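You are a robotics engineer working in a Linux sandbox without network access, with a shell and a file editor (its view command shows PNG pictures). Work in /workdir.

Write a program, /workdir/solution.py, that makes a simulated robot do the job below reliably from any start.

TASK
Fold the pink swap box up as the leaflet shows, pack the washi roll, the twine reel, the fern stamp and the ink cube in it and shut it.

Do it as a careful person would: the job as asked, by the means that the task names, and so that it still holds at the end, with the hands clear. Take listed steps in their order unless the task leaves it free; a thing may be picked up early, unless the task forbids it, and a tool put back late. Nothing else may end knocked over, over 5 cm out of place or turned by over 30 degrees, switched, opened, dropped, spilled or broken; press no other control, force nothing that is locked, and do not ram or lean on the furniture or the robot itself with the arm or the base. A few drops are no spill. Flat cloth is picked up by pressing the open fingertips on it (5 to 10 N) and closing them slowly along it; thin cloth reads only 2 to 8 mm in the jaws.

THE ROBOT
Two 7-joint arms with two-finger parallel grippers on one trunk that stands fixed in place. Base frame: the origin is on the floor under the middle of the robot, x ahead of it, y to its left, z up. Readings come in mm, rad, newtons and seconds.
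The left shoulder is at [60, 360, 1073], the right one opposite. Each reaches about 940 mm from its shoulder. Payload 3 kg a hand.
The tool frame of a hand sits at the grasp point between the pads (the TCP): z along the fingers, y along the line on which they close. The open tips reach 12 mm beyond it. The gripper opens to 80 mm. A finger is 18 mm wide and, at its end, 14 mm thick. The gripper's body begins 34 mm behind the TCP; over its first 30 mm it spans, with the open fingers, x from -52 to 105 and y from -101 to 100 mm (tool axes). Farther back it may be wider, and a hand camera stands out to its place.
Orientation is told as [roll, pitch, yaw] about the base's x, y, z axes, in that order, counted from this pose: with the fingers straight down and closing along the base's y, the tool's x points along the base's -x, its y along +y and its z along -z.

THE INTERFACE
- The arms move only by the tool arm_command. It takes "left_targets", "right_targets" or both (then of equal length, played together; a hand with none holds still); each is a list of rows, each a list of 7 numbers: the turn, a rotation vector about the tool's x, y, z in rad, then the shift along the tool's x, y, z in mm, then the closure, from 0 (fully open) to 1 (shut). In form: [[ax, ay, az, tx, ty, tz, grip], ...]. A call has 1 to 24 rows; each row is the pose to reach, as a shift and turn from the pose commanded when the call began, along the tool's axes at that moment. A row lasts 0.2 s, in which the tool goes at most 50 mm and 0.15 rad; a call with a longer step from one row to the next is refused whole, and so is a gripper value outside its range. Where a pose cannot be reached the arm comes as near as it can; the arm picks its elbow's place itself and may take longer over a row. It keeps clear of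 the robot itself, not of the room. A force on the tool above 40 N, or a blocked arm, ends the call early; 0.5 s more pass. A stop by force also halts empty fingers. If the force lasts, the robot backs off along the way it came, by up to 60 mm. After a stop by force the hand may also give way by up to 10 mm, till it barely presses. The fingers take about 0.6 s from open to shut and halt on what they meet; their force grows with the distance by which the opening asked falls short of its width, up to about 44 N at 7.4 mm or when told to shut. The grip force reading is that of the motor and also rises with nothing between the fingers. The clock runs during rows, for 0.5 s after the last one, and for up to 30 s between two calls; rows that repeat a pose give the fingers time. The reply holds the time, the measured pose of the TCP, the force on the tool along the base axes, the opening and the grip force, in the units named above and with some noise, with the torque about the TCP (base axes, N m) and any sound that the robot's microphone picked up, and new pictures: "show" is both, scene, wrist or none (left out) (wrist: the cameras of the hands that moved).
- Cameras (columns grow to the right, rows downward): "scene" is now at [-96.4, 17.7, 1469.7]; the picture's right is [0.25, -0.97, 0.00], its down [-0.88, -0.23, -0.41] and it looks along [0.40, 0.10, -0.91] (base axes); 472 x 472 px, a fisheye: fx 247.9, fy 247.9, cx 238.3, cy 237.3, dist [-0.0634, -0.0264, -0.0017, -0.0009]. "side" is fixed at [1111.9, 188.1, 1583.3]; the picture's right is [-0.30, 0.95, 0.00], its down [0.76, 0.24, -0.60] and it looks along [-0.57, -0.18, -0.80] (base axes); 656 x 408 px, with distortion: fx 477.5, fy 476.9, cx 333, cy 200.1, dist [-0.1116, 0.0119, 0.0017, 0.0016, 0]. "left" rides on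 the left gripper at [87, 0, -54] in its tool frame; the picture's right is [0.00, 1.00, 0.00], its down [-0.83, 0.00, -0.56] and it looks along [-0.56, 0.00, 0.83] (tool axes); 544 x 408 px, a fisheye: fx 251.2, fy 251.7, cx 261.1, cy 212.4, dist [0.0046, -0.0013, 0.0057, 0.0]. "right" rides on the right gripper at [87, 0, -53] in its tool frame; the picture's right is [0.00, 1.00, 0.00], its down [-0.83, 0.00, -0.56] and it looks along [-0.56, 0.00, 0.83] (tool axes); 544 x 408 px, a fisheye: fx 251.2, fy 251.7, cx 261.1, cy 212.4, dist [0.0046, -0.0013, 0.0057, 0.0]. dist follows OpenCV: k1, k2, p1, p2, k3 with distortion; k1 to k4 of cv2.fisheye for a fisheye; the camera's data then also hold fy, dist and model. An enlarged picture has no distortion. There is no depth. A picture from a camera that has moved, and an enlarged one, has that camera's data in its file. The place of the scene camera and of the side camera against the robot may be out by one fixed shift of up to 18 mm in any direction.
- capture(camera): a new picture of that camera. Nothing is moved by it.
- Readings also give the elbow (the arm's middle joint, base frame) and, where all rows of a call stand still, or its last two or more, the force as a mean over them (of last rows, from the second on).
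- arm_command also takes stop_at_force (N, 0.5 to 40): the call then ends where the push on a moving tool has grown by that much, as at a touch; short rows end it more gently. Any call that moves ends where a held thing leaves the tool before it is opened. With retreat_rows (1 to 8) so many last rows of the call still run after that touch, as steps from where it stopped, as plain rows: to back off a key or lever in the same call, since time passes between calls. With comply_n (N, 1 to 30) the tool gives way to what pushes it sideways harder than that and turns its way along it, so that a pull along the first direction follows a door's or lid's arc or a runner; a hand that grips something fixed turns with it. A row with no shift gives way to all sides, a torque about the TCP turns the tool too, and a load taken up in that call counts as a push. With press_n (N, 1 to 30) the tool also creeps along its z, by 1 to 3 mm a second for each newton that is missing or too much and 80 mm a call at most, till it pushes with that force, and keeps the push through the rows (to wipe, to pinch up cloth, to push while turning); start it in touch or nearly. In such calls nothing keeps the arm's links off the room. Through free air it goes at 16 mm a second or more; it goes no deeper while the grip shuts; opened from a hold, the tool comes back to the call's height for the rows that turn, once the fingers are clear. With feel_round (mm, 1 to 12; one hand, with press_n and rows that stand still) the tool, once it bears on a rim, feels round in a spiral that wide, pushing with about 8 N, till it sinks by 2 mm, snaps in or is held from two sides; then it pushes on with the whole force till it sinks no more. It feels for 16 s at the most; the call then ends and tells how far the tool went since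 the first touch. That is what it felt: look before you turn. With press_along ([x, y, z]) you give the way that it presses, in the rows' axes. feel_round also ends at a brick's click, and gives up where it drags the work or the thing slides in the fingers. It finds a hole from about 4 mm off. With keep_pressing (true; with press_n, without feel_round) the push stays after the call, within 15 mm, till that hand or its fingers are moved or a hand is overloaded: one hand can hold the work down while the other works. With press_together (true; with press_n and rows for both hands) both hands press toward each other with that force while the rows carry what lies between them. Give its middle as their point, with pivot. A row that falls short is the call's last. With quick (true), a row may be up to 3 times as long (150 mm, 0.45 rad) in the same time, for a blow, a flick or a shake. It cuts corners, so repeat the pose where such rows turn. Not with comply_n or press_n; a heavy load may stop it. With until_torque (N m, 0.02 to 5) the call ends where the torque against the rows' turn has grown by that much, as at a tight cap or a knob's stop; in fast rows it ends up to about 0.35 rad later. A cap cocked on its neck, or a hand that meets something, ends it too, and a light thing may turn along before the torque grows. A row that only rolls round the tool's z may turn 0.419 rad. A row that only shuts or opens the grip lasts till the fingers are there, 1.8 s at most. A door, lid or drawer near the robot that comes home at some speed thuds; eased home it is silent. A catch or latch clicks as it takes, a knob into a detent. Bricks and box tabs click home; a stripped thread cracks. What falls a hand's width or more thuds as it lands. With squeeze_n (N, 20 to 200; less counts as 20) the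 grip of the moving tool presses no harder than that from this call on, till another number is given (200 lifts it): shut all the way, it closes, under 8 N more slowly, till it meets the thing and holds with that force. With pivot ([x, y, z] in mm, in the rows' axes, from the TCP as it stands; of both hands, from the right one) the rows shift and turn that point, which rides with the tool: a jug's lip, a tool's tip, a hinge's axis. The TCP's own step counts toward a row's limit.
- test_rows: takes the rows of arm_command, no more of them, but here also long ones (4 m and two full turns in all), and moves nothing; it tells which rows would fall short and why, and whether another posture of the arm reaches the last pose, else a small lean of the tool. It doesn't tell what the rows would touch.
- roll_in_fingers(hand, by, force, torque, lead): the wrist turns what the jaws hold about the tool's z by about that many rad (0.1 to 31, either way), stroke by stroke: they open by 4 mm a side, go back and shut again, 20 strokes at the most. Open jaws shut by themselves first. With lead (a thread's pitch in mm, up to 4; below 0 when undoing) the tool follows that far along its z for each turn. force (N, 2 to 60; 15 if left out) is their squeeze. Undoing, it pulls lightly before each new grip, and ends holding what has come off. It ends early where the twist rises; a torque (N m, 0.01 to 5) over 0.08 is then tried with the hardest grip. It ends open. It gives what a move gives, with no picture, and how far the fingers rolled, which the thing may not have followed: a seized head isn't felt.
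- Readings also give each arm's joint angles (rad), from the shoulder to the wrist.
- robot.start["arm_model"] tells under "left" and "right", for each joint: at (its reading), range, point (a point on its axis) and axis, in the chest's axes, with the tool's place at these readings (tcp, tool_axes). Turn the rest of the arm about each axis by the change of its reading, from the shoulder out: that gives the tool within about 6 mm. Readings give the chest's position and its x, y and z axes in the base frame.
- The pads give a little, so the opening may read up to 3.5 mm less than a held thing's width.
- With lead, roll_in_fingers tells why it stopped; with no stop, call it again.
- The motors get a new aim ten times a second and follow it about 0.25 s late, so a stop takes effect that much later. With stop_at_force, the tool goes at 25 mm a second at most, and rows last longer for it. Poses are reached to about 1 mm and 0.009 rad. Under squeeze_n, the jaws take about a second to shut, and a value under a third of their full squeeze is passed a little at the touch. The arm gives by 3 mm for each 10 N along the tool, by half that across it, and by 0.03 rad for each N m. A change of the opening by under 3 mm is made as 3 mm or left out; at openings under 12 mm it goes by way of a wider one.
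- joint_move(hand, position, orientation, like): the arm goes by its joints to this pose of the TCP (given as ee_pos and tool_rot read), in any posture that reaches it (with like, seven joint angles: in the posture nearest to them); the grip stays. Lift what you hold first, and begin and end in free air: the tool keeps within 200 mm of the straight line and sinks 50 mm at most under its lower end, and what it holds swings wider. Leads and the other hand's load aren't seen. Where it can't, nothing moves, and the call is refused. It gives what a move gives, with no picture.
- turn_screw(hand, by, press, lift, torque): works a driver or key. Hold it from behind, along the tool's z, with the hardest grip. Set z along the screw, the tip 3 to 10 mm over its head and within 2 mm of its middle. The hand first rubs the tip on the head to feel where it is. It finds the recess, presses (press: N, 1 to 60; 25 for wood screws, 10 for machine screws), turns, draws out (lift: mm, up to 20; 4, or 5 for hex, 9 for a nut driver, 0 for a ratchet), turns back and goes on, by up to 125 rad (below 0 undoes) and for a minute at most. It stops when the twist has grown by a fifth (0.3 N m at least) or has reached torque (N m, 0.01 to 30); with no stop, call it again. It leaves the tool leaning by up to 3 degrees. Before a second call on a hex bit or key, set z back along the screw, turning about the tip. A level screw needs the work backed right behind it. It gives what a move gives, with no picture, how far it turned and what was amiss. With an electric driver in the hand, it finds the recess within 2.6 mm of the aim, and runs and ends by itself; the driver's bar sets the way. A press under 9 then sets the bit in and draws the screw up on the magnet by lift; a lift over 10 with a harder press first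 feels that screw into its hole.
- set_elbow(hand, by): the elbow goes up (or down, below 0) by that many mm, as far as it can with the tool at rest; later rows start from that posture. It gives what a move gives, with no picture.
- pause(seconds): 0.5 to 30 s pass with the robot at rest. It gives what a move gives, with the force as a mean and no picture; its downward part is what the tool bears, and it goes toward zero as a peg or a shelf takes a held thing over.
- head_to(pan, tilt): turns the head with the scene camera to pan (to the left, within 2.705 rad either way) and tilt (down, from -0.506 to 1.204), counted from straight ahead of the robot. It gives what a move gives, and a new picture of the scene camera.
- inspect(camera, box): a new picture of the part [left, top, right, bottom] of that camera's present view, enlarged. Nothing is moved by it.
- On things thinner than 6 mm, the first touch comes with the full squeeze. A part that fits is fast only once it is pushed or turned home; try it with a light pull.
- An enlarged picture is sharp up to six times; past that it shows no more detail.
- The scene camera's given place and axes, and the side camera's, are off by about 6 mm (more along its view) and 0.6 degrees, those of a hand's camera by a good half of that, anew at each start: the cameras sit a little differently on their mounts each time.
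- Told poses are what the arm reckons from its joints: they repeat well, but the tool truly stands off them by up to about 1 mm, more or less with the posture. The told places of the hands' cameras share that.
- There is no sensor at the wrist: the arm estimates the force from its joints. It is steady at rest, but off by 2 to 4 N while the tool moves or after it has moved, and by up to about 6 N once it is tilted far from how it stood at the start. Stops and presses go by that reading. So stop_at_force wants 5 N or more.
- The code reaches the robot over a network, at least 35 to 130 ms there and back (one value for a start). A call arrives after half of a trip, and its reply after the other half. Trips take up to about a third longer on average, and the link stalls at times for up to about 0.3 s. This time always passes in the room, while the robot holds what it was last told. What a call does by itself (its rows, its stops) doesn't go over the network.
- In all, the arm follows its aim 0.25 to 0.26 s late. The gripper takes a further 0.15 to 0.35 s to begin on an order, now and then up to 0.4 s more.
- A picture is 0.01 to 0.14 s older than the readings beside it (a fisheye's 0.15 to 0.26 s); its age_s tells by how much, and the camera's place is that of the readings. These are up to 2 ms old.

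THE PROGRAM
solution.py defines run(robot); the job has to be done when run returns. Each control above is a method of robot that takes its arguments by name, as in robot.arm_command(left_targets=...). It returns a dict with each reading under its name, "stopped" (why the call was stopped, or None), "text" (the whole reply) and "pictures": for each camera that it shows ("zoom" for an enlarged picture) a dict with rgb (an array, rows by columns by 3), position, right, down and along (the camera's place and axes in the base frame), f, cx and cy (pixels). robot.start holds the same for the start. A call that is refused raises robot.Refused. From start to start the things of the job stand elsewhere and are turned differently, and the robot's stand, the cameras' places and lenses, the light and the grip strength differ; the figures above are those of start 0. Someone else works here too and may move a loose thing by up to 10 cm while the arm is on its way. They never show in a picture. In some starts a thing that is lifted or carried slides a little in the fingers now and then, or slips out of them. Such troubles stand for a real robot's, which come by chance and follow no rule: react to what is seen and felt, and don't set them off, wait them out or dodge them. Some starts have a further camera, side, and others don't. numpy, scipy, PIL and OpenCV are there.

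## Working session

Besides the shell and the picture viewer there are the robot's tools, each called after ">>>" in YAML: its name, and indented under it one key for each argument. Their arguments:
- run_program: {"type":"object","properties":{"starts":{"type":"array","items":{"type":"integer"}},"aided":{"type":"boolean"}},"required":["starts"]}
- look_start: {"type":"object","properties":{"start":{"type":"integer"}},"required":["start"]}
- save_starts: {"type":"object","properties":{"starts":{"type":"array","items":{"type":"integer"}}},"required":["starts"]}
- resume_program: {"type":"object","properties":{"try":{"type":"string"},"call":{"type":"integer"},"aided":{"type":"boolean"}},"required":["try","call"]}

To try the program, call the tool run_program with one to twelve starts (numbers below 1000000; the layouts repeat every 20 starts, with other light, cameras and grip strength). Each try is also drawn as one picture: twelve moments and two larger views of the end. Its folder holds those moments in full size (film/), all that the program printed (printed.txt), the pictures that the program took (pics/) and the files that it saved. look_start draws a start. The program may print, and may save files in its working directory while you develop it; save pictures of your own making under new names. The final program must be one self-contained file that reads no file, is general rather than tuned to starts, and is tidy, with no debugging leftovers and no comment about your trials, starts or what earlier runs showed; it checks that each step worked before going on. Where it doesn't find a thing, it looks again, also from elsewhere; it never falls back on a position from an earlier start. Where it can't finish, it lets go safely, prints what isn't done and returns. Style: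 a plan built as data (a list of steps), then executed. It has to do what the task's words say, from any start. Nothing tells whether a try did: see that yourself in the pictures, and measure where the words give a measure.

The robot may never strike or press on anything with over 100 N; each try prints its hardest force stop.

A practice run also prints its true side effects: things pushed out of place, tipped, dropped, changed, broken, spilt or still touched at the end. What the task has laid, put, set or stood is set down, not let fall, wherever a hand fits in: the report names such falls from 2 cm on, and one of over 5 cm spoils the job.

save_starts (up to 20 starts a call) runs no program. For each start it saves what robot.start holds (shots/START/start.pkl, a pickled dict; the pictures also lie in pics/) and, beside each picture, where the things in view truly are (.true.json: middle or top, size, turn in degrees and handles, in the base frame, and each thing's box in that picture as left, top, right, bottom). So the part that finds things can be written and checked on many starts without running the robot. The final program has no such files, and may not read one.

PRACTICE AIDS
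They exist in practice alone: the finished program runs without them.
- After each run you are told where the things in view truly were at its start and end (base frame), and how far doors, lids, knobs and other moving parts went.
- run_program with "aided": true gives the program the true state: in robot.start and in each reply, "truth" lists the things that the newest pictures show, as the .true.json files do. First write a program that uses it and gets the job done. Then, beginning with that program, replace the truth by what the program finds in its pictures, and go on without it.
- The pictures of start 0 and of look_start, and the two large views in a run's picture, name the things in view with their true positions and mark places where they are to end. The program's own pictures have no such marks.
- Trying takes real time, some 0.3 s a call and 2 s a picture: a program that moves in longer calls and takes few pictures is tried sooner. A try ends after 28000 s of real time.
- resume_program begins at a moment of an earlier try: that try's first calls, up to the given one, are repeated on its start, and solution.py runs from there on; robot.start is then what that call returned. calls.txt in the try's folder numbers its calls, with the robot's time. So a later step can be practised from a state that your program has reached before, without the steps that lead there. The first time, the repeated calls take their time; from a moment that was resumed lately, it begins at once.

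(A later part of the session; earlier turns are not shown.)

```bash
cd /workdir && sed -n 561,1080p solution.py
```

```text
        face_on = abs((self.axes[RIM_PANEL, :, 2] * sight).sum(axis=1)) > 0.12
        seen = (self.first_hit(view, rim) < 3) & face_on & ~self.covered
        skyline = seen & np.isinf(self.first_hit(view, rim + 3.5 * across))
        cut_shown = seen & RIM_IS_CUT & ((self.outward * sight).sum(axis=1) < -0.45)
        return Edges(pixels, normal, np.linalg.norm(tangent, axis=1), seen & RIM_IS_CUT, skyline, cut_shown)


class Edges(NamedTuple):
    pixels: np.ndarray
    normal: np.ndarray                      # in the picture, away from the panel
    scale: np.ndarray                       # pixels for each millimetre along the edge
    cut: np.ndarray                         # a cut edge that nothing hides
    skyline: np.ndarray                     # an edge with no card behind it
    cut_shown: np.ndarray                   # a cut edge whose grey flutes face the camera

    def profiles(self, image, which, offsets):
        return read(image, self.pixels[which, None] + offsets[:, None] * self.normal[which, None])


def overlap(views, shape):
    """Pink pixels less other pixels under the shape."""
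    return sum(float((view.pink * shape.cover(view)).sum()) for view in views)


def likeness(views, shape):
    """The overlap, plus a reward where a cut edge inside the outline lies on an edge of the picture."""
    total = overlap(views, shape)
    for view in views:
        edges = shape.edges(view)
        which = edges.cut & ~edges.skyline
        if which.any():
            inner, on, outer = edges.profiles(view.chroma, which, vec(-1.3, 0.8, 3)).T
            step = np.diff(edges.profiles(view.shade, which, vec(-1.5, 1.8)))[:, 0]
            flutes = (np.minimum(inner, outer) - on) / (inner + 20) / 0.08
            evidence = np.clip(np.maximum(flutes, abs(step) / 0.2), 0, 1) - 0.35
            total += 15 * np.nansum(evidence * edges.scale[which])
    return total


def climb(score, state, moves):
    """Takes whichever of the moves raises the score, until none does."""
    best, improved = score(state), True
    while improved:
        improved = False
        for move in moves:
            for way in (move, -move):
                while (value := score(state + way)) > best:
                    state, best, improved = state + way, value, True
    return state


def match_edges(view, shape, reach):
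    """Looks across each edge of the shape for the place where the pink ends."""
    edges = shape.edges(view)
    which = np.flatnonzero(edges.skyline | edges.cut_shown)
    offsets = np.arange(-reach - 1.5, reach + 1.6, 0.5)
    chroma = edges.profiles(view.chroma, which, offsets)
    fall = np.nan_to_num(chroma[:, :-4] - chroma[:, 4:])
    best = fall[:, 1:-1].argmax(axis=1) + 1
    before, peak, after = (fall[np.arange(len(best)), best + k] for k in (-1, 0, 1))
    found = np.isfinite(chroma).all(axis=1) & (peak > np.maximum(before, after)) & (
        peak > np.where(edges.skyline[which], 0.25, 0.12) * np.maximum(np.nan_to_num(chroma).max(axis=1), 50))
    offset = offsets[best + 2] + 0.25 * (before - after) / np.minimum(before - 2 * peak + after, -1e-6)
    normal = edges.normal[which]
    share = found.sum() / max(np.isfinite(chroma).all(axis=1).sum(), 40)
    return which[found], normal[found], ((edges.pixels[which] * normal).sum(axis=1) + offset)[found], share


def fit_edges(views, start, spread, build, reaches=(7, 4, 2.5, 2)):
    """Refines the numbers from which build makes a shape. Returns them, and the share of edges that fit."""
    numbers = start
    for reach in reaches:
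        shape = build(numbers)
        matches = [match_edges(view, shape, reach) for view in views]

        def misfit(steps):
            shape = build(start + steps * spread)
            off = np.concatenate([(view.project(shape.rim(view)[which]) * normal).sum(axis=1) - place
                                  for view, (which, normal, place, _) in zip(views, matches)])
            soft = reach / 4
            return np.concatenate((np.sign(off) * soft * np.sqrt(np.log1p((off / soft) ** 2)), steps))

        numbers = start + least_squares(misfit, (numbers - start) / spread, max_nfev=8).x * spread
    build(numbers)
    return numbers, [match[3] for match in matches]


def search_blank(views, table, middle, half, step):
    """The x, y and yaw at which the flat blank covers most pink, and the share of it that is pink."""
    middle = vec(*middle[:2], table + CARD)
    tops = np.array([view.from_above(np.where(view.hidden, np.nan, view.pink), middle, half, step) for view in views])
    pink = (np.nansum(tops, axis=0) / np.maximum(np.isfinite(tops).sum(axis=0), 1)).astype(np.float32)
    grid = np.arange(-round(312 / step), round(312 / step) + 1) * step
    best = (-1.0, None)
    for yaw in span(-60, 60, step / 2):
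        flat = np.dstack(np.meshgrid(grid, grid)) @ turn(z=yaw)[:2, :2] + FLAT_ORIGIN
        mask = np.minimum(cv2.remap(FLAT_BLANK, flat.astype(np.float32), None, cv2.INTER_NEAREST), 1)
        _, share, _, spot = cv2.minMaxLoc(cv2.filter2D(pink, -1, mask / mask.sum(), borderType=cv2.BORDER_CONSTANT))
        if share > best[0]:
            best = share, vec(*middle[:2] + vec(*spot) * step - half, yaw)
    return best[::-1]


def track_box(views, table, guesses, loose):
    """The state of the box that explains the pictures best, and the share of its edges that fit."""
    unit = np.eye(len(guesses[0]))
    creases = [3 + CREASES.index(name) for name in loose]

    def moves(mm, degrees=0):
        shifts = [unit[0] * mm, unit[1] * mm, unit[2] * mm / 3, (unit[2] + unit[0]) * mm / 3]
        bends = [unit[k] for k in creases] + [unit[k] - unit[k + 1] for k in creases if k + 1 in creases]
        return shifts + [bend * degrees for bend in bends if degrees]

    def rough(state):
        return overlap(views, Shape(state, table))

    def fine(state):
        doubt = min(np.minimum(abs(state - guess)[creases], 30).sum() for guess in guesses)
        return likeness(views, Shape(state, table)) - 3 * doubt

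    def scan(score, state, step):
        for k in creases:
            trials = [state + unit[k] * (angle - state[k]) for angle in span(-36, 135, step)]
            state = max([state] + trials, key=score)
        return state

    def approach(guess):
        state = climb(rough, guess, moves(18) + moves(6) + moves(2))
        return climb(fine, scan(fine, state, 9), moves(2, 5))

    state = max(map(approach, guesses), key=fine)
    state = climb(fine, scan(fine, state, 4.5), moves(1, 2))
    spread = np.r_[3, 3, 1, np.full(len(CREASES), 1.0)]
    spread[creases] = 3
    state, shares = fit_edges(views, state, spread, lambda numbers: Shape(numbers, table), (3, 2))
    return state, np.median(shares)


def find_edge(views, table, place):
    """A point and the yaw of the table's near edge: the line of strongest colour step before the blank."""
    half = 330
    middle, offsets = vec(place[0] - 250, place[1] - 40, table), np.arange(-half, half + 1)
    total, count = np.zeros((2, len(offsets), len(offsets)), np.float32)
    for view in views:
        top = np.log(view.from_above(view.rgb, middle, half) + 20)
        step = np.tanh(2 * np.linalg.norm(np.roll(top, -2, axis=1) - np.roll(top, 2, axis=1), axis=2))
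        card = cv2.dilate((view.from_above(view.pink, middle, half) > 0).astype(np.uint8), np.ones((11, 11)))
        usable = np.isfinite(step) & (card == 0) & (middle[0] + offsets < view.position[0] - 10)
        total += np.where(usable, step, 0)
        count += usable
    best = 0.0, None, None
    for yaw in span(-12, 12, 0.25):
        shear = np.array([[1, np.tan(np.radians(yaw)), -half * np.tan(np.radians(yaw))], [0, 1, 0]])
        sums, counts = (cv2.warpAffine(image, shear, image.shape).sum(axis=0) for image in (total, count))
        line = np.convolve(sums / (counts + 150), (1, 2, 3, 2, 1), 'same') / 9 * (abs(offsets) < 160)
        if line.max() > best[0]:
            best = line.max(), middle[:2] + (offsets[line.argmax()], 0), yaw
    if best[0] < 0.25:
        raise Trouble("the table's edge is not to be seen")
    return best[1:]


# ---------------------------------------------------------------------------------------------- the goods in pictures

TINTS = np.array([[2.5, -2.5, 0], [0, -2.5, 2.5], [1 / 3, 1 / 3, 1 / 3]], np.float32).T
TEMPLATE_HALF = 50
SIDE_SHADE = 0.35                           # an upright face is this much darker than a level one


def tints(rgb):
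    """Colours as two hues and a shade, such that a change of the light only shifts them."""
    return np.log(rgb + 20) @ TINTS


def distance_to(item, points):
    """How far points in an item's own axes lie outside the outline of its top."""
    x, y = points[..., 0], points[..., 1]
    if not item.period:
        return np.hypot(x, y) - item.width / 2
    return np.maximum(abs(x) - item.length / 2, abs(y) - item.width / 2)


def paint_item(spot, step, ground, eye):
    """An item and a margin of ground as seen from eye, drawn on the level of its middle, and their mask."""
    item, looks = spot.item, spot.item.looks
    x, y = np.meshgrid(*[np.arange(-TEMPLATE_HALF, TEMPLATE_HALF + step / 2, step)] * 2)
    points, eye = np.dstack((x, y, 0 * x)) @ spot.axes, (eye - spot.middle) @ spot.axes
    rays = (eye - points) / np.linalg.norm(eye - points, axis=2, keepdims=True)

    def crossing(height):
        """How far along each line of sight it crosses this height over the item's foot."""
        return np.clip((height - item.height / 2 - points[..., 2:]) / (rays[..., 2:] + 1e-9), -45, 45)

    def miss(low, high):
        """How far each line of sight passes outside the slice between two heights."""
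        return distance_to(item, points + rays * np.linspace(crossing(low), crossing(high), 9)).min(axis=0)

    facing = 1 if eye[2] > 0 else -1
    face, light = points + rays * crossing(item.height * (facing > 0)), facing * spot.axes[2, 2]
    printed, shade = facing > 0 or not looks.underside, SIDE_SHADE * (1 - light)
    layers = [(miss(low, high) + 1 + back, vec(*colour) + SIDE_SHADE * (1 - light ** 2))
              for low, high, back, colour in looks.bands[::facing]]
    layers.append((distance_to(item, face), vec(*looks.top if printed else looks.underside) - shade))
    layers += [(b * (np.linalg.norm(face @ turn(z=angle)[:, :2] / (a, b), axis=2) - 1), vec(*colour) - shade)
               for a, b, angle, colour in looks.marks if printed]
    picture = np.zeros(3) + ground
    for distance, colour in layers:
        picture = picture + np.clip(0.5 - distance / 2, 0, 1)[..., None] * (colour - picture)
    mask = cv2.distanceTransform((miss(0, item.height) > 0).astype(np.uint8), cv2.DIST_L2, 5) < 5.5 / step
    return (picture @ TINTS).astype(np.float32), mask.astype(np.float32)


def match_item(view, guess, yaws, half, step, ground_at):
    """The best fit of an item, turned by one of these yaws, within half of a guess: its score up to 1 and its spot."""
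    image = tints(view.from_above(view.rgb, guess.middle, half + TEMPLATE_HALF, step))
    unseen = np.isnan(image[..., 0])
    image[unseen] = 0
    best = -1.0, guess

    def sums(values, weights):
        return cv2.matchTemplate(values.astype(np.float32), weights, cv2.TM_CCORR)

    for yaw in yaws:
        template, mask = paint_item(guess.moved(yaw=yaw), step, ground_at(guess.middle), view.position)
        mask /= mask.sum()
        template -= np.tensordot(mask, template)
        variance = sums((image ** 2).sum(axis=2), mask) - sum(sums(image[..., k], mask) ** 2 for k in range(3))
        score = 2 * sums(image, template * mask[..., None]) / (variance + np.tensordot(mask, template ** 2).sum())
        score[sums(unseen, mask) > 0.08] = -1
        _, value, _, place = cv2.minMaxLoc(score)
        if value > best[0]:
            best = value, guess.moved(vec(*vec(*place) * step - half, 0), yaw)
    return best


def find_item(view, item, way, level, middle, half, ground_at):
    """The score and the spot of an item that lies in this way on a level, within about half of a point."""
    guess = Spot(item, vec(*middle[:2], level), way)
    guess = guess.moved(guess.height / 2 * UP)
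    period = item.period if abs(way[2, 2]) > 0.9 else 360
    tiles = np.arange(-(half // 64), half // 64 + 1) * 64
    _, spot = max((match_item(view, guess.moved((x, y, 0)), np.arange(0, period or 1, 15), 36, 2, ground_at)
                   for x in tiles for y in tiles), key=lambda fit: fit[0])
    return match_item(view, spot, span(-12, 12, 1.5) if period else [0], 5, 0.5, ground_at)


def paint_over(view, spot):
    """Takes an item out of a view by giving it the colour of what lies round it."""
    points = spot.middle + 1.25 * spot.hull
    inside = view.cover([points[cv2.convexHull(view.project(points).astype(np.float32), returnPoints=False)[:, 0]]])
    ring = (cv2.dilate(inside, np.ones((15, 15))) > inside) & ~view.hidden
    if ring.any():
        view.rgb[(inside > 0) & ~view.hidden] = np.median(view.rgb[ring], axis=0)


def find_change(before, after, box, middle):
    """How clearly something has turned up between two sets of views, up to 1, and the middle of that thing."""
    step = 4
    across, heights = np.arange(-180, 181, step), np.arange(4, 81, step)
    points = middle + np.stack(np.meshgrid(across, across, heights), axis=-1)
    changes = []
    for old, new in zip(before, after):
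        was, now = (tints(read(view.rgb, view.project(points))) for view in (old, new))
        hidden = box.first_hit(new, points.reshape(-1, 3)).reshape(points.shape[:3]) > 0
        changes.append(np.where(hidden, np.nan, np.clip(np.linalg.norm(now - was, axis=3) / 0.3 - 0.7, 0, 1)))
    witnesses = np.isfinite(changes).sum(axis=0)
    solid = np.nan_to_num(np.fmin.reduce(changes)) * np.where(witnesses > 1, 1, 0.8 - heights / 100)
    dense = gaussian_filter(solid, 11 / step, mode='constant')
    near = np.linalg.norm(points - points.reshape(-1, 3)[dense.argmax()], axis=3) < 28
    return dense.max(), np.average(points[near], axis=0, weights=solid[near] + 1e-6)


# ---------------------------------------------------------------------------------------------- what is known

CAMERAS = HANDS + ('scene',)
USUAL_TABLE_HEIGHT = 750.0                  # only where the search begins
GOOD_MATCH = 0.62                           # of an item with its looks
FAIR_MATCH = 0.42                           # enough where the item is known to be; it may lean or stand in shade
CLEAR_CHANGE = 0.15                         # of the pictures where an item has turned up
GOOD_SHARE = 0.4                            # of the box's edges found in a picture


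class Sight:
    """What the cameras have told of the table, the box and the goods."""

    def __init__(self, robot, arms):
        self.robot, self.arms = robot, arms
        self.mounts = dict.fromkeys(CAMERAS, np.zeros(6))
        self.window = None                  # the part of the scene camera's picture that is enlarged
        self.views = []                     # of the last look; the scene camera's is the last one
        self.background = []                # earlier views, without the item that is being packed
        self.home = None                    # where that item stood on the tray
        self.table = USUAL_TABLE_HEIGHT
        self.edge_point = self.edge_yaw = self.tray_middle = self.tray_end = None
        self.place = None                   # x, y and yaw of the box's floor
        self.doubted_place = np.full(3, np.nan)
        self.angles = dict.fromkeys(CREASES, 0.0)
        self.spots = {}

    def edge_at(self, y):
        return self.edge_point[0] - (y - self.edge_point[1]) * np.tan(np.radians(self.edge_yaw))

    def shape(self):
        return Shape(np.r_[self.place, list(self.angles.values())], self.table)

    def in_box_frame(self, points):
        return (points[..., :2] - self.place[:2]) @ turn(z=self.place[2])[:2, :2]

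    def is_in_box(self, point):
        return np.all(abs(self.in_box_frame(point)) < (FLOOR_X, FLOOR_Y))

    def ground_at(self, point):
        return BOX_PINK if self.is_in_box(point) else (0, 0, 0)

    def shift_box(self, place):
        """Takes the box to be at a new place, and with it what stands in it."""
        for name, spot in self.spots.items():
            if self.is_in_box(spot.middle):
                middle = place[:2] + turn(z=place[2])[:2, :2] @ self.in_box_frame(spot.middle)
                self.spots[name] = spot.moved(vec(*middle - spot.middle[:2], 0), place[2] - self.place[2])
        self.place = place

    def view(self, camera):
        if camera in HANDS:
            picture = self.robot.capture(camera=camera)['pictures'][camera]
            blinds = gripper_blinds(self.arms.measured(camera))
        else:
            picture = self.robot.inspect(camera=camera, box=self.window)['pictures']['zoom']
            blinds = [disc for hand in HANDS
                      for disc in arm_blinds(self.arms.measured(hand), self.arms.elbow(hand), picture)]
        return View(picture, camera, self.mounts[camera], blinds)

    def spot_blank(self):
        """Finds the blank roughly, turning the head as needed, and picks the window round the work."""
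        for pan, tilt in ((0.2, 0.95), (0.7, 0.95), (-0.4, 0.95), (0.2, 0.6)):
            view = View(self.robot.head_to(pan=pan, tilt=tilt)['pictures']['scene'], 'scene', np.zeros(6))
            place, share = search_blank([view], self.table, (650, 0), 700, 5)
            if share > 0.2:
                break
        else:
            raise Trouble('the pink blank is not to be seen')
        self.place = place
        corners = view.project(np.array([(place[0] + x, y, self.table) for x in (-290, 170)
                                         for y in (min(place[1], 60) - 200, max(place[1], 200) + 340)]))
        self.window = [int(v) for corner in (corners.min(axis=0), corners.max(axis=0))
                       for v in np.clip(corner, 0, view.rgb.shape[1::-1])]

    def calibrate(self, views, table_is_felt=False):
        """Fits the blank's place, the table's height and the cameras' mounts to views of the flat blank."""
        def build(numbers):
            self.mounts = dict(zip(CAMERAS, numbers[4:].reshape(-1, 6)))
            for view in views:
                view.remount(self.mounts[view.camera])
            return Shape(np.r_[numbers[:3], np.zeros(len(CREASES))], numbers[3])

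        numbers = np.r_[self.place, self.table, np.zeros(6 * len(CAMERAS))]
        spread = np.r_[20, 20, 10, 0.01 if table_is_felt else 20, [3, 3, 3, 0.4, 0.4, 0.4] * 2, 12, 12, 12, 1, 1, 1]
        close = [view for view in views if view.camera in HANDS]
        if not table_is_felt:
            numbers[:3], _ = search_blank(close, self.table, self.place, 450, 3)
        unit = np.eye(len(numbers))
        moves = [unit[k] * size for size in (6, 2) for k in range(3 if table_is_felt else 4)]
        numbers = climb(lambda trial: overlap(close, build(trial)), numbers, moves)
        moves = [unit[k] * size for size in (6, 2) for k in (-6, -5, -4)]
        numbers = climb(lambda trial: overlap([v for v in views if v not in close], build(trial)), numbers, moves)
        numbers, shares = fit_edges(views, numbers, spread, build)
        if min(shares) < GOOD_SHARE:
            raise Trouble('the pictures do not agree on where the blank lies')
        self.place, self.table, self.views = numbers[:3], numbers[3], views

    def find_box(self, loose, expected):
        """Updates the box's place and the loose creases, given the angles aimed at. Returns whether it is seen."""
        views = [self.view(camera) for camera in CAMERAS]
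        guesses = [np.r_[self.place, list(angles.values())] for angles in (self.angles, self.angles | expected)]
        state, share = track_box(views, self.table, guesses, loose)
        if share < GOOD_SHARE:
            return False
        self.shift_box(state[:3])
        self.angles, self.views = dict(zip(CREASES, state[3:])), views
        self.true_scene_camera(state)
        return True

    def true_scene_camera(self, state):
        """Trues the scene camera a little further; the box's raised walls tell more than the flat blank does."""
        def build(numbers):
            self.views[-1].remount(numbers[:6])
            return Shape(numbers[6:], self.table)

        spread = np.r_[2, 2, 2, 0.2, 0.2, 0.2, 3, 3, 1, np.ones(len(CREASES))]
        numbers, _ = fit_edges(self.views, np.r_[self.mounts['scene'], state], spread, build, (5, 3))
        self.mounts['scene'] = numbers[:6]

    def check_box_stayed(self):
        """Makes sure that no pink has turned up beside the box, unless a full look has answered that doubt."""
        if np.allclose(self.place, self.doubted_place, atol=4):
            return
        before, now = self.views[-1], self.view('scene')
        box = self.shape().cover(now)
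        known = cv2.dilate(box | (before.pink > -0.3) | before.hidden, np.ones((9, 9)))
        beside = cv2.dilate(box, np.ones((81, 81))) > known
        if cv2.erode((beside & (now.pink > 0.6)).astype(np.uint8), np.ones((2, 2))).sum() > 200:
            self.doubted_place = self.place.copy()
            raise Trouble('the box seems to have been moved')

    def others(self, item):
        return [spot for spot in self.spots.values() if spot.item is not item]

    def fits(self, view, item, middle, half):
        """The scores and spots of an item round a point; once it has lost its footing, in any way that it can lie."""
        upright = item.name not in self.spots or self.spots[item.name].is_upright
        return [find_item(view, item, way, self.table + FOOT, middle, half, self.ground_at)
                for way in item.ways_to_lie()[:1 if upright else None]]

    def note(self, fits, least):
        """Notes the best of these fits, if it is good enough. Returns whether it is."""
        score, spot = max(fits, key=lambda fit: fit[0], default=(0, None))
        if score > least:
            self.spots[spot.item.name] = spot
        return score > least

    def find(self, view, item, middle, least):
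        """Looks for an item round a point; only a good upright fit counts where another item is thought to be."""
        return self.note([(score, spot) for score, spot in self.fits(view, item, middle, 128)
                          if spot.is_upright and score > GOOD_MATCH
                          or all(other.gap_to(spot.middle[:2]) > 5 for other in self.others(item))], least)

    def confirm(self, view, item):
        """Looks for an item where it is thought to be. Returns whether it is seen to lie flat there."""
        last = self.spots[item.name]
        return self.note([(score, spot) for score, spot in self.fits(view, item, last.middle, 0)
                          if np.linalg.norm(spot.middle - last.middle) < 15],
                         GOOD_MATCH if last.axes is None else FAIR_MATCH)

    def watch(self, item):
        """Keeps the views of the last look, without the item, to trace it by if it should get lost."""
        self.background, self.home = self.views, self.spots[item.name].middle
        for view in self.background:
            paint_over(view, self.spots[item.name])

    def trace(self, item):
        """Looks for the watched item where the views of the last look have changed. Returns whether it is found."""
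        self.background[-1].remount(self.mounts['scene'])
        last = vec(*self.spots[item.name].middle[:2], self.table)
        score, middle = find_change(self.background, self.views, self.shape(), last)
        return self.note([(score, Spot(item, middle))], CLEAR_CHANGE)


# ---------------------------------------------------------------------------------------------- the job

CRUISE = 150                                # fingertips this high over the table clear the open box
SHORTEST_REACH = 480                        # nearer than this the left wrist cannot turn to the box


class Station(NamedTuple):
    """Where the box's middle should stand for a part of the work."""
    x: float                                # what suits the arms best
    y: float
    depth: tuple                            # least and greatest distance from the table's edge
    room: float                             # least distance from the tray


STATIONS = {
    'blank': Station(0, 170, (40, 40), 205),
    'ears': Station(SHORTEST_REACH, 170, (40, 122), 205),
    'lid': Station(0, 60, (42, 42), 105),
    'wing': Station(520, 60, (42, 82), 98),
    'goods': Station(520, 60, (82, 130), 98),
    'shutting': Station(520, 148, (82, 130), 170),
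}


class Job:
    """What is known of the scene, and moves that are given in the box frame."""

    def __init__(self, robot):
        self.arms = Arms(robot)
        self.sight = Sight(robot, self.arms)
        self.attempt = 0
        self.untouched = False              # whether the hands have left the box alone since the last look
        self.holder = 'left'                # the hand that last pinned the card
        self.seated = False                 # whether the rolled wall has been pressed down firmly
        self.missed = False                 # whether the jaws have closed beside the item that they were to take
        self.placed = set()                 # the goods that have been set down in the box

    @property
    def angle(self):
        return self.sight.angles

    def pose(self, point, axes, by=TIP, width=None, place=None):
        """The pose that puts the tool's point `by` at a point of the box frame."""
        x, y, yaw = self.sight.place if place is None else place
        frame = turn(z=yaw)
        return Pose(vec(x, y, self.sight.table) + frame @ (vec(*point) - axes @ by), frame @ axes, width)

    def go(self, hand, point, axes, by=TIP, width=None, **options):
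        return self.arms.go(hand, self.pose(point, axes, by, width), **options)

    def fly(self, hand, point, axes, by=TIP, width=None, height=CRUISE):
        self.arms.fly(hand, self.pose(point, axes, by, width), self.sight.table + height)

    def rise(self, hand, height=CRUISE):
        self.arms.rise(hand, self.sight.table + height)

    def before_touching(self):
        if self.untouched:
            self.sight.check_box_stayed()
        self.untouched = False

    def press(self, hand, point, axes, newtons, width, by=TIP, keep=True, doubt=6):
        """Comes down on the card at a point, whose height is known within doubt, and pins it there."""
        point = vec(*point)
        self.fly(hand, point + 55 * UP, axes, by, width)
        self.before_touching()
        self.go(hand, point + doubt * UP, axes, by, step=15)
        self.go(hand, point - doubt * UP, axes, by, step=2, stop_at_force=6)
        self.arms.bear(hand, newtons, keep)
        self.holder = hand
        off = self.arms.measured(hand).position[2] - self.pose(point, axes, by).position[2]
        if abs(off) > doubt or self.arms.force(hand)[2] < newtons / 3:
            raise Trouble('the card is not where the hand was to hold it')
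```

```bash
cd /workdir && sed -n 1081,1520p solution.py
```

```text
    def pin_end(self, hand, newtons):
        """Pins the wall that still lies flat at this hand's end of the floor, leaning away from the other hand."""
        sy = 1 if hand == 'left' else -1
        self.press(hand, (12, 103 * sy, 6), attitude(-90 * sy, 0, 25 * sy), newtons, 60)

    def stand_back(self, height=CRUISE + 10):
        """Takes the hands to where their cameras see the whole box, one from each end."""
        inward = max(0.0, SHORTEST_REACH - self.sight.place[0])
        posts = {'left': self.pose((inward, 240, height), attitude(-90), width=FULL_OPENING),
                 'right': self.pose((0, -180, height), attitude(90), width=FULL_OPENING)}
        for hand in HANDS:
            self.rise(hand)
        for hand in sorted(HANDS, key=lambda h: np.linalg.norm(self.arms.aim[h].position - posts[OTHER[h]].position)):
            self.arms.fly(hand, posts[hand], self.sight.table + CRUISE)
        for hand in HANDS:
            self.arms.swing_elbow(hand)

    def look(self, loose, expected):
        """Finds the box anew, and the angles of the creases that may have moved."""
        for height in (CRUISE + 10, CRUISE + 60, CRUISE + 110):
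            try:
                self.stand_back(height)
            except Trouble as trouble:
                print(f'Trouble in standing back: {trouble}')
                self.let_go()
                continue
            if self.sight.find_box(loose, expected):
                self.untouched = True
                return
        raise Trouble('the box is not to be seen')

    def let_go(self):
        """Sets down what is carried and frees both hands, the one that pins the card last."""
        for hand in (OTHER[self.holder], self.holder):
            try:
                self.arms.settle(hand)
                if hand == 'right' and self.arms.carrying:
                    self.arms.carrying = False
                    above = self.arms.aim[hand].tip[2] - self.sight.table
                    self.arms.go(hand, self.arms.aim[hand].raised(3 - above), stop_at_force=6)
                if 4 < self.arms.opening(hand) < 50:
                    self.arms.jaws(hand, self.arms.opening(hand) + 10, squeeze_n=200)
                self.rise(hand)
            except Trouble as trouble:
                print(f'The {hand} hand could not rise: {trouble}')
                self.arms.swing_elbow(hand, slack=np.inf)

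    def station(self, name):
        """Where on the table the box has to stand for a part of the work, as x, y and yaw."""
        station = STATIONS[name]
        y = max(station.y, self.sight.tray_end + station.room)
        edge = self.sight.edge_at(y)
        return vec(np.clip(station.x, edge + station.depth[0], edge + station.depth[1]), y, self.sight.edge_yaw)

    def knows_table(self):
        return self.sight.edge_point is not None

    def knows_goods(self):
        return self.sight.tray_end is not None

    def stands_at(self, name, slack=1.0):
        """Whether the box is near enough to a station; slack widens what is allowed."""
        return bool(np.all(abs(self.sight.place - self.station(name)) < slack * vec(5, 14, 2.5)))

    def within_reach(self, name):
        return self.sight.place[0] > min(self.station(name)[0], SHORTEST_REACH) - 15 and self.stands_at(name, 4)

    def strip_depth(self):
        """How far from the table's edge the middle of the front strip's end lies."""
        x, y, _ = self.pose((0, -170, 0), FINGERS_DOWN).position
        return x - self.sight.edge_at(y)

    def overhangs(self, name):
        return self.angle['front wall'] > 20 or 28 < self.strip_depth() < 49 and self.stands_at(name, 2)

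    def strip_is_creased(self):
        return self.angle['wall top'] + self.angle['inner wall'] > 28

    def wall_is_rolled(self):
        return self.arms.clicks > 0 or 78 < self.angle['front wall'] < 105

    def tabs_are_home(self):
        return self.seated and self.arms.clicks > 0

    def back_is_creased(self):
        return self.angle['back wall'] + self.angle['lid'] > 6

    def lid_is_level(self):
        return self.angle['back wall'] + self.angle['lid'] > 176

    def holds(self, item):
        off = self.sight.in_box_frame(self.sight.spots[item.name].middle) - item.slot
        return item.name in self.placed and bool(np.linalg.norm(off) < 9)


def survey(job):
    """Finds the blank and the table, trues the cameras on the blank and feels the table's height."""
    sight, arms = job.sight, job.arms
    sight.spot_blank()
    middle = vec(np.clip(sight.place[0], 520, 590), np.clip(sight.place[1], 60, 170), 0)
    views = []
    for hand, point, axes in (('right', (-60, -300, 200), attitude(45)),
                              ('left', (0, 60, 200), attitude(0)),
                              ('left', (60, 80, 200), attitude(180)),
                              ('left', (30, 240, 180), attitude(-90)),
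                              ('right', (0, -100, 200), attitude(0)),
                              ('right', (0, -60, 200), attitude(180, -15, 0)),
                              ('right', (30, -180, 180), attitude(90))):
        arms.fly(hand, job.pose(point, axes, width=FULL_OPENING, place=middle), sight.table + 180)
        views.append(sight.view(hand))
    views.append(sight.view('scene'))
    sight.calibrate(views)
    job.untouched = True
    job.fly('right', (0, -260, CRUISE), attitude(90))
    job.press('left', (10, 20, CARD), attitude(0), 10, FULL_OPENING, keep=False, doubt=25)
    sight.table = arms.measured('left').tip[2] - CARD - 0.3
    sight.calibrate(views, table_is_felt=True)
    sight.edge_point, sight.edge_yaw = find_edge(views[:-1], sight.table, sight.place)
    job.stand_back()


def search_for(job, items, least=GOOD_MATCH):
    """Looks down on the table from one place after another until all these goods have been seen."""
    sight, missing = job.sight, items
    places = [sight.spots[item.name].middle[:2] for item in items if item.name in sight.spots][:1]
    places += [(sight.edge_at(y) + depth, y) for y, depth in
               ((-170, 120), (-40, 120), (-300, 120), (80, 100), (-170, 190), (-420, 120))]
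    for x, y in places:
        job.arms.fly('right', Pose(vec(x, y - 20, sight.table + 170), attitude(90), FULL_OPENING),
                     sight.table + CRUISE)
        view = sight.view('right')
        missing = [item for item in missing if not sight.find(view, item, (x, y), least)]
        if not missing:
            return
    raise Trouble('not to be seen: ' + ', '.join(item.name for item in missing))


def find_tray(job):
    """Finds the goods; their square tells how far the tray reaches toward the box."""
    unseen = [item for item in ITEMS if item.name not in job.sight.spots]
    search_for(job, unseen, FAIR_MATCH if job.attempt else GOOD_MATCH)
    middles = np.array([spot.middle for spot in job.sight.spots.values()])
    job.sight.tray_middle = middle = middles.mean(axis=0)
    job.sight.tray_end = middle[1] + np.clip((middles[:, 1].max() - middle[1]) / GOODS_HALF, 1, 1.42) * TRAY_HALF


def drag_blank(job, station):
    """Slides the blank under the open fingertips of both hands, or of the left where the right is too far."""
    arms, before = job.arms, job.sight.place.copy()
    way = job.station(station) - before
    if way[0] < -60:
        way[0] += 15                        # a long way toward the table's edge ends short of it
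    way *= 1.12                             # the card lags behind the fingers
    holds = {'left': ((10, 150, CARD), attitude(0), FULL_OPENING), 'right': ((12, -102, CARD), attitude(90), 60)}
    if not all(reaches('right', job.pose(*holds['right'][:2], place=place)) for place in (before, before + way)):
        holds, way[2] = {'left': ((10, 20, CARD), attitude(0), FULL_OPENING)}, 0
    for hand, (point, axes, width) in holds.items():
        job.press(hand, point, axes, 10, width, keep=False)
    shares = np.linspace(0, 1, 5)[1:]
    arms.move({hand: [arms.aim[hand].turned(turn(z=way[2] * share), vec(*before[:2], 0)).shifted(*way[:2] * share)
                      for share in shares] for hand in holds}, step=6, swing=1.7)
    job.sight.shift_box(before + way / 1.12)


def grip_front_wall(job):
    job.fly('right', (0, FRONT_MIDDLE, 70), attitude(180), width=30)
    job.before_touching()
    if not job.go('right', (0, FRONT_MIDDLE, 24), attitude(180), stop_at_force=10):
        raise Trouble('the fingers did not pass the front wall')
    job.arms.jaws('right', 0, squeeze_n=30)
    if not 6 < job.arms.opening('right') < 14:
        raise Trouble('the front wall is not in the jaws')


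def free_front_wall(job):
    job.seated = False                      # handling lifts the inner wall a little
    job.arms.jaws('right', 28, squeeze_n=200)
    job.rise('right')


def move_box(job, station):
    """Slides the box by its front wall."""
    goal = job.station(station)
    grip_front_wall(job)
    job.arms.go('right', job.pose((0, FRONT_MIDDLE, 24), attitude(180), place=goal), step=15, swing=3, dwell=1)
    job.sight.shift_box(goal)
    free_front_wall(job)


def against(hinge, outward, angle, reach, axes):
    """Where the shut fingers' tip stands while they bear on a flap's outside, reach from its crease."""
    outward = vec(*outward, 0)
    normal = outward * sin(angle) - UP * cos(angle)
    inward = -normal @ axes
    corner = np.tanh(inward / 0.1) * (FINGER_WIDTH / 2 - 1, FINGER_THICKNESS - 1, 0) - UP + inward
    along = np.cross(outward, UP)
    offset = axes @ corner
    offset -= offset @ along * along
    return vec(*hinge) + reach * (outward * cos(angle) + UP * sin(angle)) + normal * CARD / 2 - offset


class Flap(NamedTuple):
    """A flat flap that one hand folds over with its shut fingers while the other pins the card."""
    hand: str
    hinge: tuple                            # the point of the crease where the fingers work
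    outward: tuple
    width: float
    attitudes: tuple                        # of the hand, at the start and with the flap laid over
    fold_to: float                          # past its goal, since card springs back
    seconds: float
    holder: tuple                           # point, attitude and opening of the other hand
    rock: float = 0.0                       # tilt over the table's edge that lifts it; 0 where it overhangs


LID_HOLDER = ((-23, 193, 7), (42, -22.3, -20.1), 76)
FLAPS = {
    'far side': Flap('left', (FLOOR_X, 62), (1, 0), SIDE_WIDTH, ((0, 25, 0), (0, 25, 0)), 156, 12,
                     ((-25, -56, 6), (90, 0, -20), 76), rock=10),
    'near side': Flap('right', (-FLOOR_X, -56), (-1, 0), SIDE_WIDTH, ((180, -30, 0), (180, -30, 0)), 156, 12,
                      ((30, 37, 5), (-180, 18, 0), 68)),
    'far wing': Flap('left', (LID_X, 235), (1, 0), WING_WIDTH, ((-14, 25, 10), (-14, 25, 10)), 112, 0.5,
                     LID_HOLDER, rock=10),
    'tuck': Flap('left', (43, 268), (0, 1), TUCK_WIDTH, ((-100, 0, 23), (-100, 0, 23)), 172, 12,
                 LID_HOLDER, rock=13),
    'near wing': Flap('right', (-LID_X, 184), (-1, 0), WING_WIDTH, ((153, -28, -8), (152, -44, -8)), 117, 0.5,
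                      ((16, 195, 6), (-158, 22.3, 9), 76)),
}


def fold_flap(job, name):
    """Gets the fingers under a flap, folds it past its goal and holds it there for a while."""
    flap, arms = FLAPS[name], job.arms
    hand, holder = flap.hand, OTHER[flap.hand]
    hinge, outward, start = (*flap.hinge, CARD / 2), vec(*flap.outward, 0), attitude(*flap.attitudes[0])

    def on_flap(angle):
        first, last = np.array(flap.attitudes)
        axes = attitude(*first + (last - first) * np.interp(angle, (60, 150), (0, 1)))
        reach = flap.width * np.interp(angle, (0, 60, 130), (0.86, 0.79, 0.74))
        return job.pose(against(hinge, flap.outward, angle, reach, axes), axes)

    under = against(hinge, flap.outward, 0, flap.width - 5, start)
    lowest = abs(start[2, :2]) @ (FINGER_WIDTH / 2, FINGER_THICKNESS)
    under[2] = lowest + 1.5 if flap.rock else under[2] - 16
    outside = under + 17 * outward
    point, lean, width = flap.holder
    aside = (*outside[:2], CRUISE), start   # where the hand waits, clear of the other arm
    if hand == 'right':
        aside = (outside[0] - 20, -130, 90), attitude(flap.attitudes[0][0], -10, 0)
    job.fly(hand, *aside, width=0)
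    job.press(holder, point, attitude(*lean), 10 if flap.rock else 22, width, keep=not flap.rock)
    job.go(hand, outside + 45 * UP, start)
    job.go(hand, outside, start, step=20)
    if flap.rock:
        level, y = arms.aim[holder], arms.aim[holder].position[1]
        tilt = turn(*turn(z=job.sight.edge_yaw) @ (0, -flap.rock, 0))
        arms.go(holder, level.turned(tilt, vec(job.sight.edge_at(y), y, job.sight.table)), swing=2.3, dwell=2)
    job.go(hand, under, start, step=10)
    if flap.rock:
        arms.go(holder, level, swing=1.7, dwell=2)
        arms.bear(holder, 22)
    top = flap.fold_to + 6 * job.attempt
    arms.go(hand, *map(on_flap, span(30 if flap.rock else 0, top, 10)), step=6, dwell=2)
    arms.pause(flap.seconds + 5 * job.attempt)
    arms.go(hand, *map(on_flap, span(top, 0.35 * top, 20)), step=15)
    job.go(hand, outside + 45 * UP, start, step=20)
    job.go(hand, *aside)


def fold_ears(job, end):
    """Swings the two ears of one end inward with the inside of an open finger."""
    sy, hand = (-1, 'right') if end == 'front' else (1, 'left')
    width, axes = 40, attitude(-90 * sy)

    def on_ear(sx, angle):
        reach = np.interp(angle, (0, 60, 90, 90.1, 150), (43, 39, 43, 30, 32))
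        x, y = vec(80, EAR_Y) + reach * vec(-sin(angle), cos(angle)) + CARD / 2 * vec(cos(angle), sin(angle))
        pad = x - (FINGER_THICKNESS if angle > 90 else 0)
        return vec(sx * (pad - width / 2), sy * (y + FINGER_WIDTH / 2), 6)

    job.pin_end(OTHER[hand], 20)
    for side, sx in (('far', 1), ('near', -1)):
        if job.angle[f'{side} {end} ear'] > 76:
            continue
        start = on_ear(sx, min(job.angle[f'{side} {end} ear'], 0)) + (sx * 14, 0, 0)
        job.fly(hand, start + 60 * UP, axes, width=width, height=66)
        job.go(hand, start, axes, step=25)
        angles = (*span(0, 120, 15), 130, 140 + 4 * job.attempt)
        job.arms.go(hand, *(job.pose(on_ear(sx, a), axes) for a in angles), step=8, dwell=1)
        job.arms.pause(6 + 5 * job.attempt)
        job.arms.go(hand, *(job.pose(on_ear(sx, a), axes) for a in (130, 110, 95, 80)))
        job.rise(hand, 66)


def square_sides(job):
    """Nudges the sides upright again after their ears have pulled them outward."""
    width, axes = 50, attitude(-90)
    job.pin_end('right', 15)
    for sx in (-1, 1):
        away, home = sx * (98 - width / 2), sx * (FLOOR_X + 0.4 - job.attempt * 2 - width / 2)
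        job.fly('left', (away, 45, 22), axes, width=width, height=66)
        job.go('left', (home, 45, 22), axes, step=6, dwell=2)
        job.go('left', (away - sx * 8, 45, 22), axes, step=6)


def on_strip(roll, reach, wall=90.0):
    """The y and z of a point on the outside of the inner wall, and its normal, while it is rolled over."""
    lean = wall - 90
    top = vec(-FLOOR_Y - 43 * cos(wall), CARD / 2 + 43 * sin(wall))
    normal = vec(-cos(lean + roll), sin(lean + roll))
    point = (top + WALL_TOP * vec(sin(lean + roll / 2), cos(lean + roll / 2))
             + reach * vec(sin(lean + roll), cos(lean + roll)))
    return point + normal * CARD / 2, normal


def raise_front_wall(job):
    """Lifts the front strip from beyond the table's edge, stands it up and creases its top inward."""
    axes, corner, arms = attitude(90, 0, -25), (-7, 0, 11), job.arms
    flat = job.angle['front wall'] < 20
    x = -job.strip_depth() - 22 if flat else -35

    def lifting(angle):
        edge = vec(-FLOOR_Y - 90 * cos(angle), CARD / 2 + 90 * sin(angle)) + 12 * vec(sin(25), -cos(25))
        return job.pose((np.interp(angle, (40, 75), (x, -35)), *edge), axes, corner)

    def rolling(roll, reach, wall=90):
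        return job.pose((-35, *on_strip(roll, reach, wall)[0]), axes, corner)

    arms.swing_elbow('right', -0.35)        # keeps the forearm out of line with the leaning hand
    job.fly('right', (x, -186, 60), axes, corner, width=0)
    job.press('left', (20, 44, 6), attitude(-90, 0, 22), 20, 60)
    if flat:
        job.go('right', (x, -184, -15), axes, corner, step=25)
        job.go('right', (x, -167, -15), axes, corner, step=10)
    arms.go('right', *map(lifting, span(0 if flat else 20, 60, 10)), rolling(0, 36, 75), rolling(0, 36), step=8)
    arms.go('right', *(rolling(r, np.interp(r, (30, 60, 90), (38, 34, 28))) for r in span(15, 90, 15)), step=6)
    arms.pause(5)
    arms.go('right', rolling(60, 34), job.pose((-35, -80, 85), axes, corner),
            job.pose((-35, -130, 100), axes, corner), step=10)


CURLED = {'front wall': 52, 'wall top': 54, 'inner wall': 60}       # the strip, rolled once and let go
LOCKED = {'front wall': 89, 'wall top': 87, 'inner wall': 92}
CLOSED_UP = 10.8                            # the rolled wall is thinner than this when its tabs are over the slots


def lock_front_wall(job):
    """Rolls the inner wall down between the jaws and pushes its tabs into their slots."""
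    arms, outside = job.arms, -FLOOR_Y - CARD / 2

    def rolling(roll, outer, lean, reach=28, wall=90):
        """The inner finger leads the strip; the outer one stands at y = outer."""
        point, normal = on_strip(roll, reach, wall)
        closing = vec(cos(lean), -sin(lean))
        if normal @ closing < 0:
            point = point - 12 * closing
        width = (point[0] - outer) / cos(lean)
        return job.pose((0, *point), attitude(180, 0, lean), (0, -width / 2, 12), width)

    stages = [(50, -175, -20, 30, 40), (55, -145, -20, 30, 60), (65, -120, -20, 30, 80), (75, -104, -20, 30, 88),
              (85, -84, -20), (90, outside, -20), (105, outside, -18), (120, outside, -15),
              (135, outside, -10, 31), (150, outside, -5, 34)]
    poses = [rolling(*stage) for stage in stages]
    if job.angle['wall top'] + job.angle['inner wall'] > 75:        # curled so far that the outer finger goes first
        poses[:6] = [job.pose((0, y, 20), attitude(180, 0, -30), (0, FULL_OPENING / 2, 12), FULL_OPENING)
                     for y in (-135, outside)]
    job.fly('right', (0, -160, 100), attitude(180, 0, -20), width=poses[0].width)
    job.pin_end('left', 15)
    arms.go('right', poses[0], step=10)
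    for pair in zip(poses[::2], poses[1::2]):
        arms.go('right', *pair, step=4, swing=2.9, dwell=2)
    job.angle.update(CURLED)
    for width, z in ((21, 20), (18, 20.5), (15, 21), (12, 22), (8, 22)):
        job.go('right', (0, outside + max(width, 9) / 2, z), attitude(180), width=width, step=2, dwell=3)
    if push_tabs_in(job):
        job.angle.update(LOCKED)
    arms.jaws('right', 40)
    job.rise('right', 70)
    job.go('right', (-20, -170, 100), attitude(150))


def push_tabs_in(job):
    """Works the gripped wall up and down until it closes up over its slots. Returns whether it has."""
    arms, clicks = job.arms, job.arms.clicks
    for _ in range(4):
        for z in (24, 26, 27):
            if arms.opening('right') > CLOSED_UP:
                job.go('right', (0, FRONT_MIDDLE, z), attitude(180), step=2, dwell=3)
        for z in span(19, 1, 2):
            job.go('right', (0, FRONT_MIDDLE, z), attitude(180), step=2, dwell=2)
            if arms.clicks >= clicks + 2 or arms.force('right')[2] > 28:
                break
        if arms.opening('right') < CLOSED_UP:
            arms.go('right', arms.measured('right'), step=3)
            return True
        job.go('right', (0, FRONT_MIDDLE, 21), attitude(180), step=3, dwell=2)
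    return False


def seat_front_wall(job):
    """Presses on the top of the rolled wall until it is level and both tabs have clicked home."""
    arms, y, axes = job.arms, FRONT_MIDDLE + 8, attitude(180, 0, 9)     # tilted to bear on the inner edge
    if job.attempt and not arms.clicks:     # the tabs stand beside their slots
        job.pin_end('left', 15)
        grip_front_wall(job)
        push_tabs_in(job)
        free_front_wall(job)
    job.fly('right', (0, y, RIM + 20), axes, width=0)
    job.before_touching()
    job.go('right', (0, y, RIM + 4), axes, step=10, dwell=1)
    for z in span(RIM - 3, RIM - 19, 2):
        job.go('right', (0, y, z), axes, step=2, dwell=2)
        if arms.measured('right').tip[2] < job.sight.table + RIM - 6:
            raise Trouble('the fingers slid off the front wall')
        if arms.force('right')[2] > (23 if arms.clicks >= 2 else 31):
            job.seated = True
            job.angle.update(LOCKED)
            break
    job.go('right', (0, y, RIM + 20), axes, step=10, dwell=1)


def behind_lid(job, back, lid, reach, x=0.0, by=TIP):
    """The left hand's pose for pushing on the outside of the lid, with back wall and lid at these angles."""
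    axes = attitude(-90, 0, np.interp(back, (0, 45), (25, 40)))
    hinge = (x, FLOOR_Y + WALL * cos(back), CARD / 2 + WALL * sin(back))
    return job.pose(against(hinge, (0, 1), back + lid, reach, axes), axes, by)


def raise_back_wall(job):
    """Stands the back wall up by the lid, then lays the lid back so that its flaps can be folded."""
    arms, start = job.arms, attitude(-90, 0, 25)
    job.fly('left', (0, 330, 60), start, width=0)
    grip_front_wall(job)
    level = arms.aim['right']
    toe = job.pose((0, -FLOOR_Y - 1, 0), start, by=(0, 0, 0)).position
    arms.go('right', level.turned(turn(*turn(z=job.sight.place[2]) @ (8, 0, 0)), toe), swing=1.7, dwell=1)
    job.go('left', (0, 330, 7), start)
    job.go('left', (0, 299, 7), start, step=10)
    arms.go('right', level, swing=1.7, dwell=1)
```

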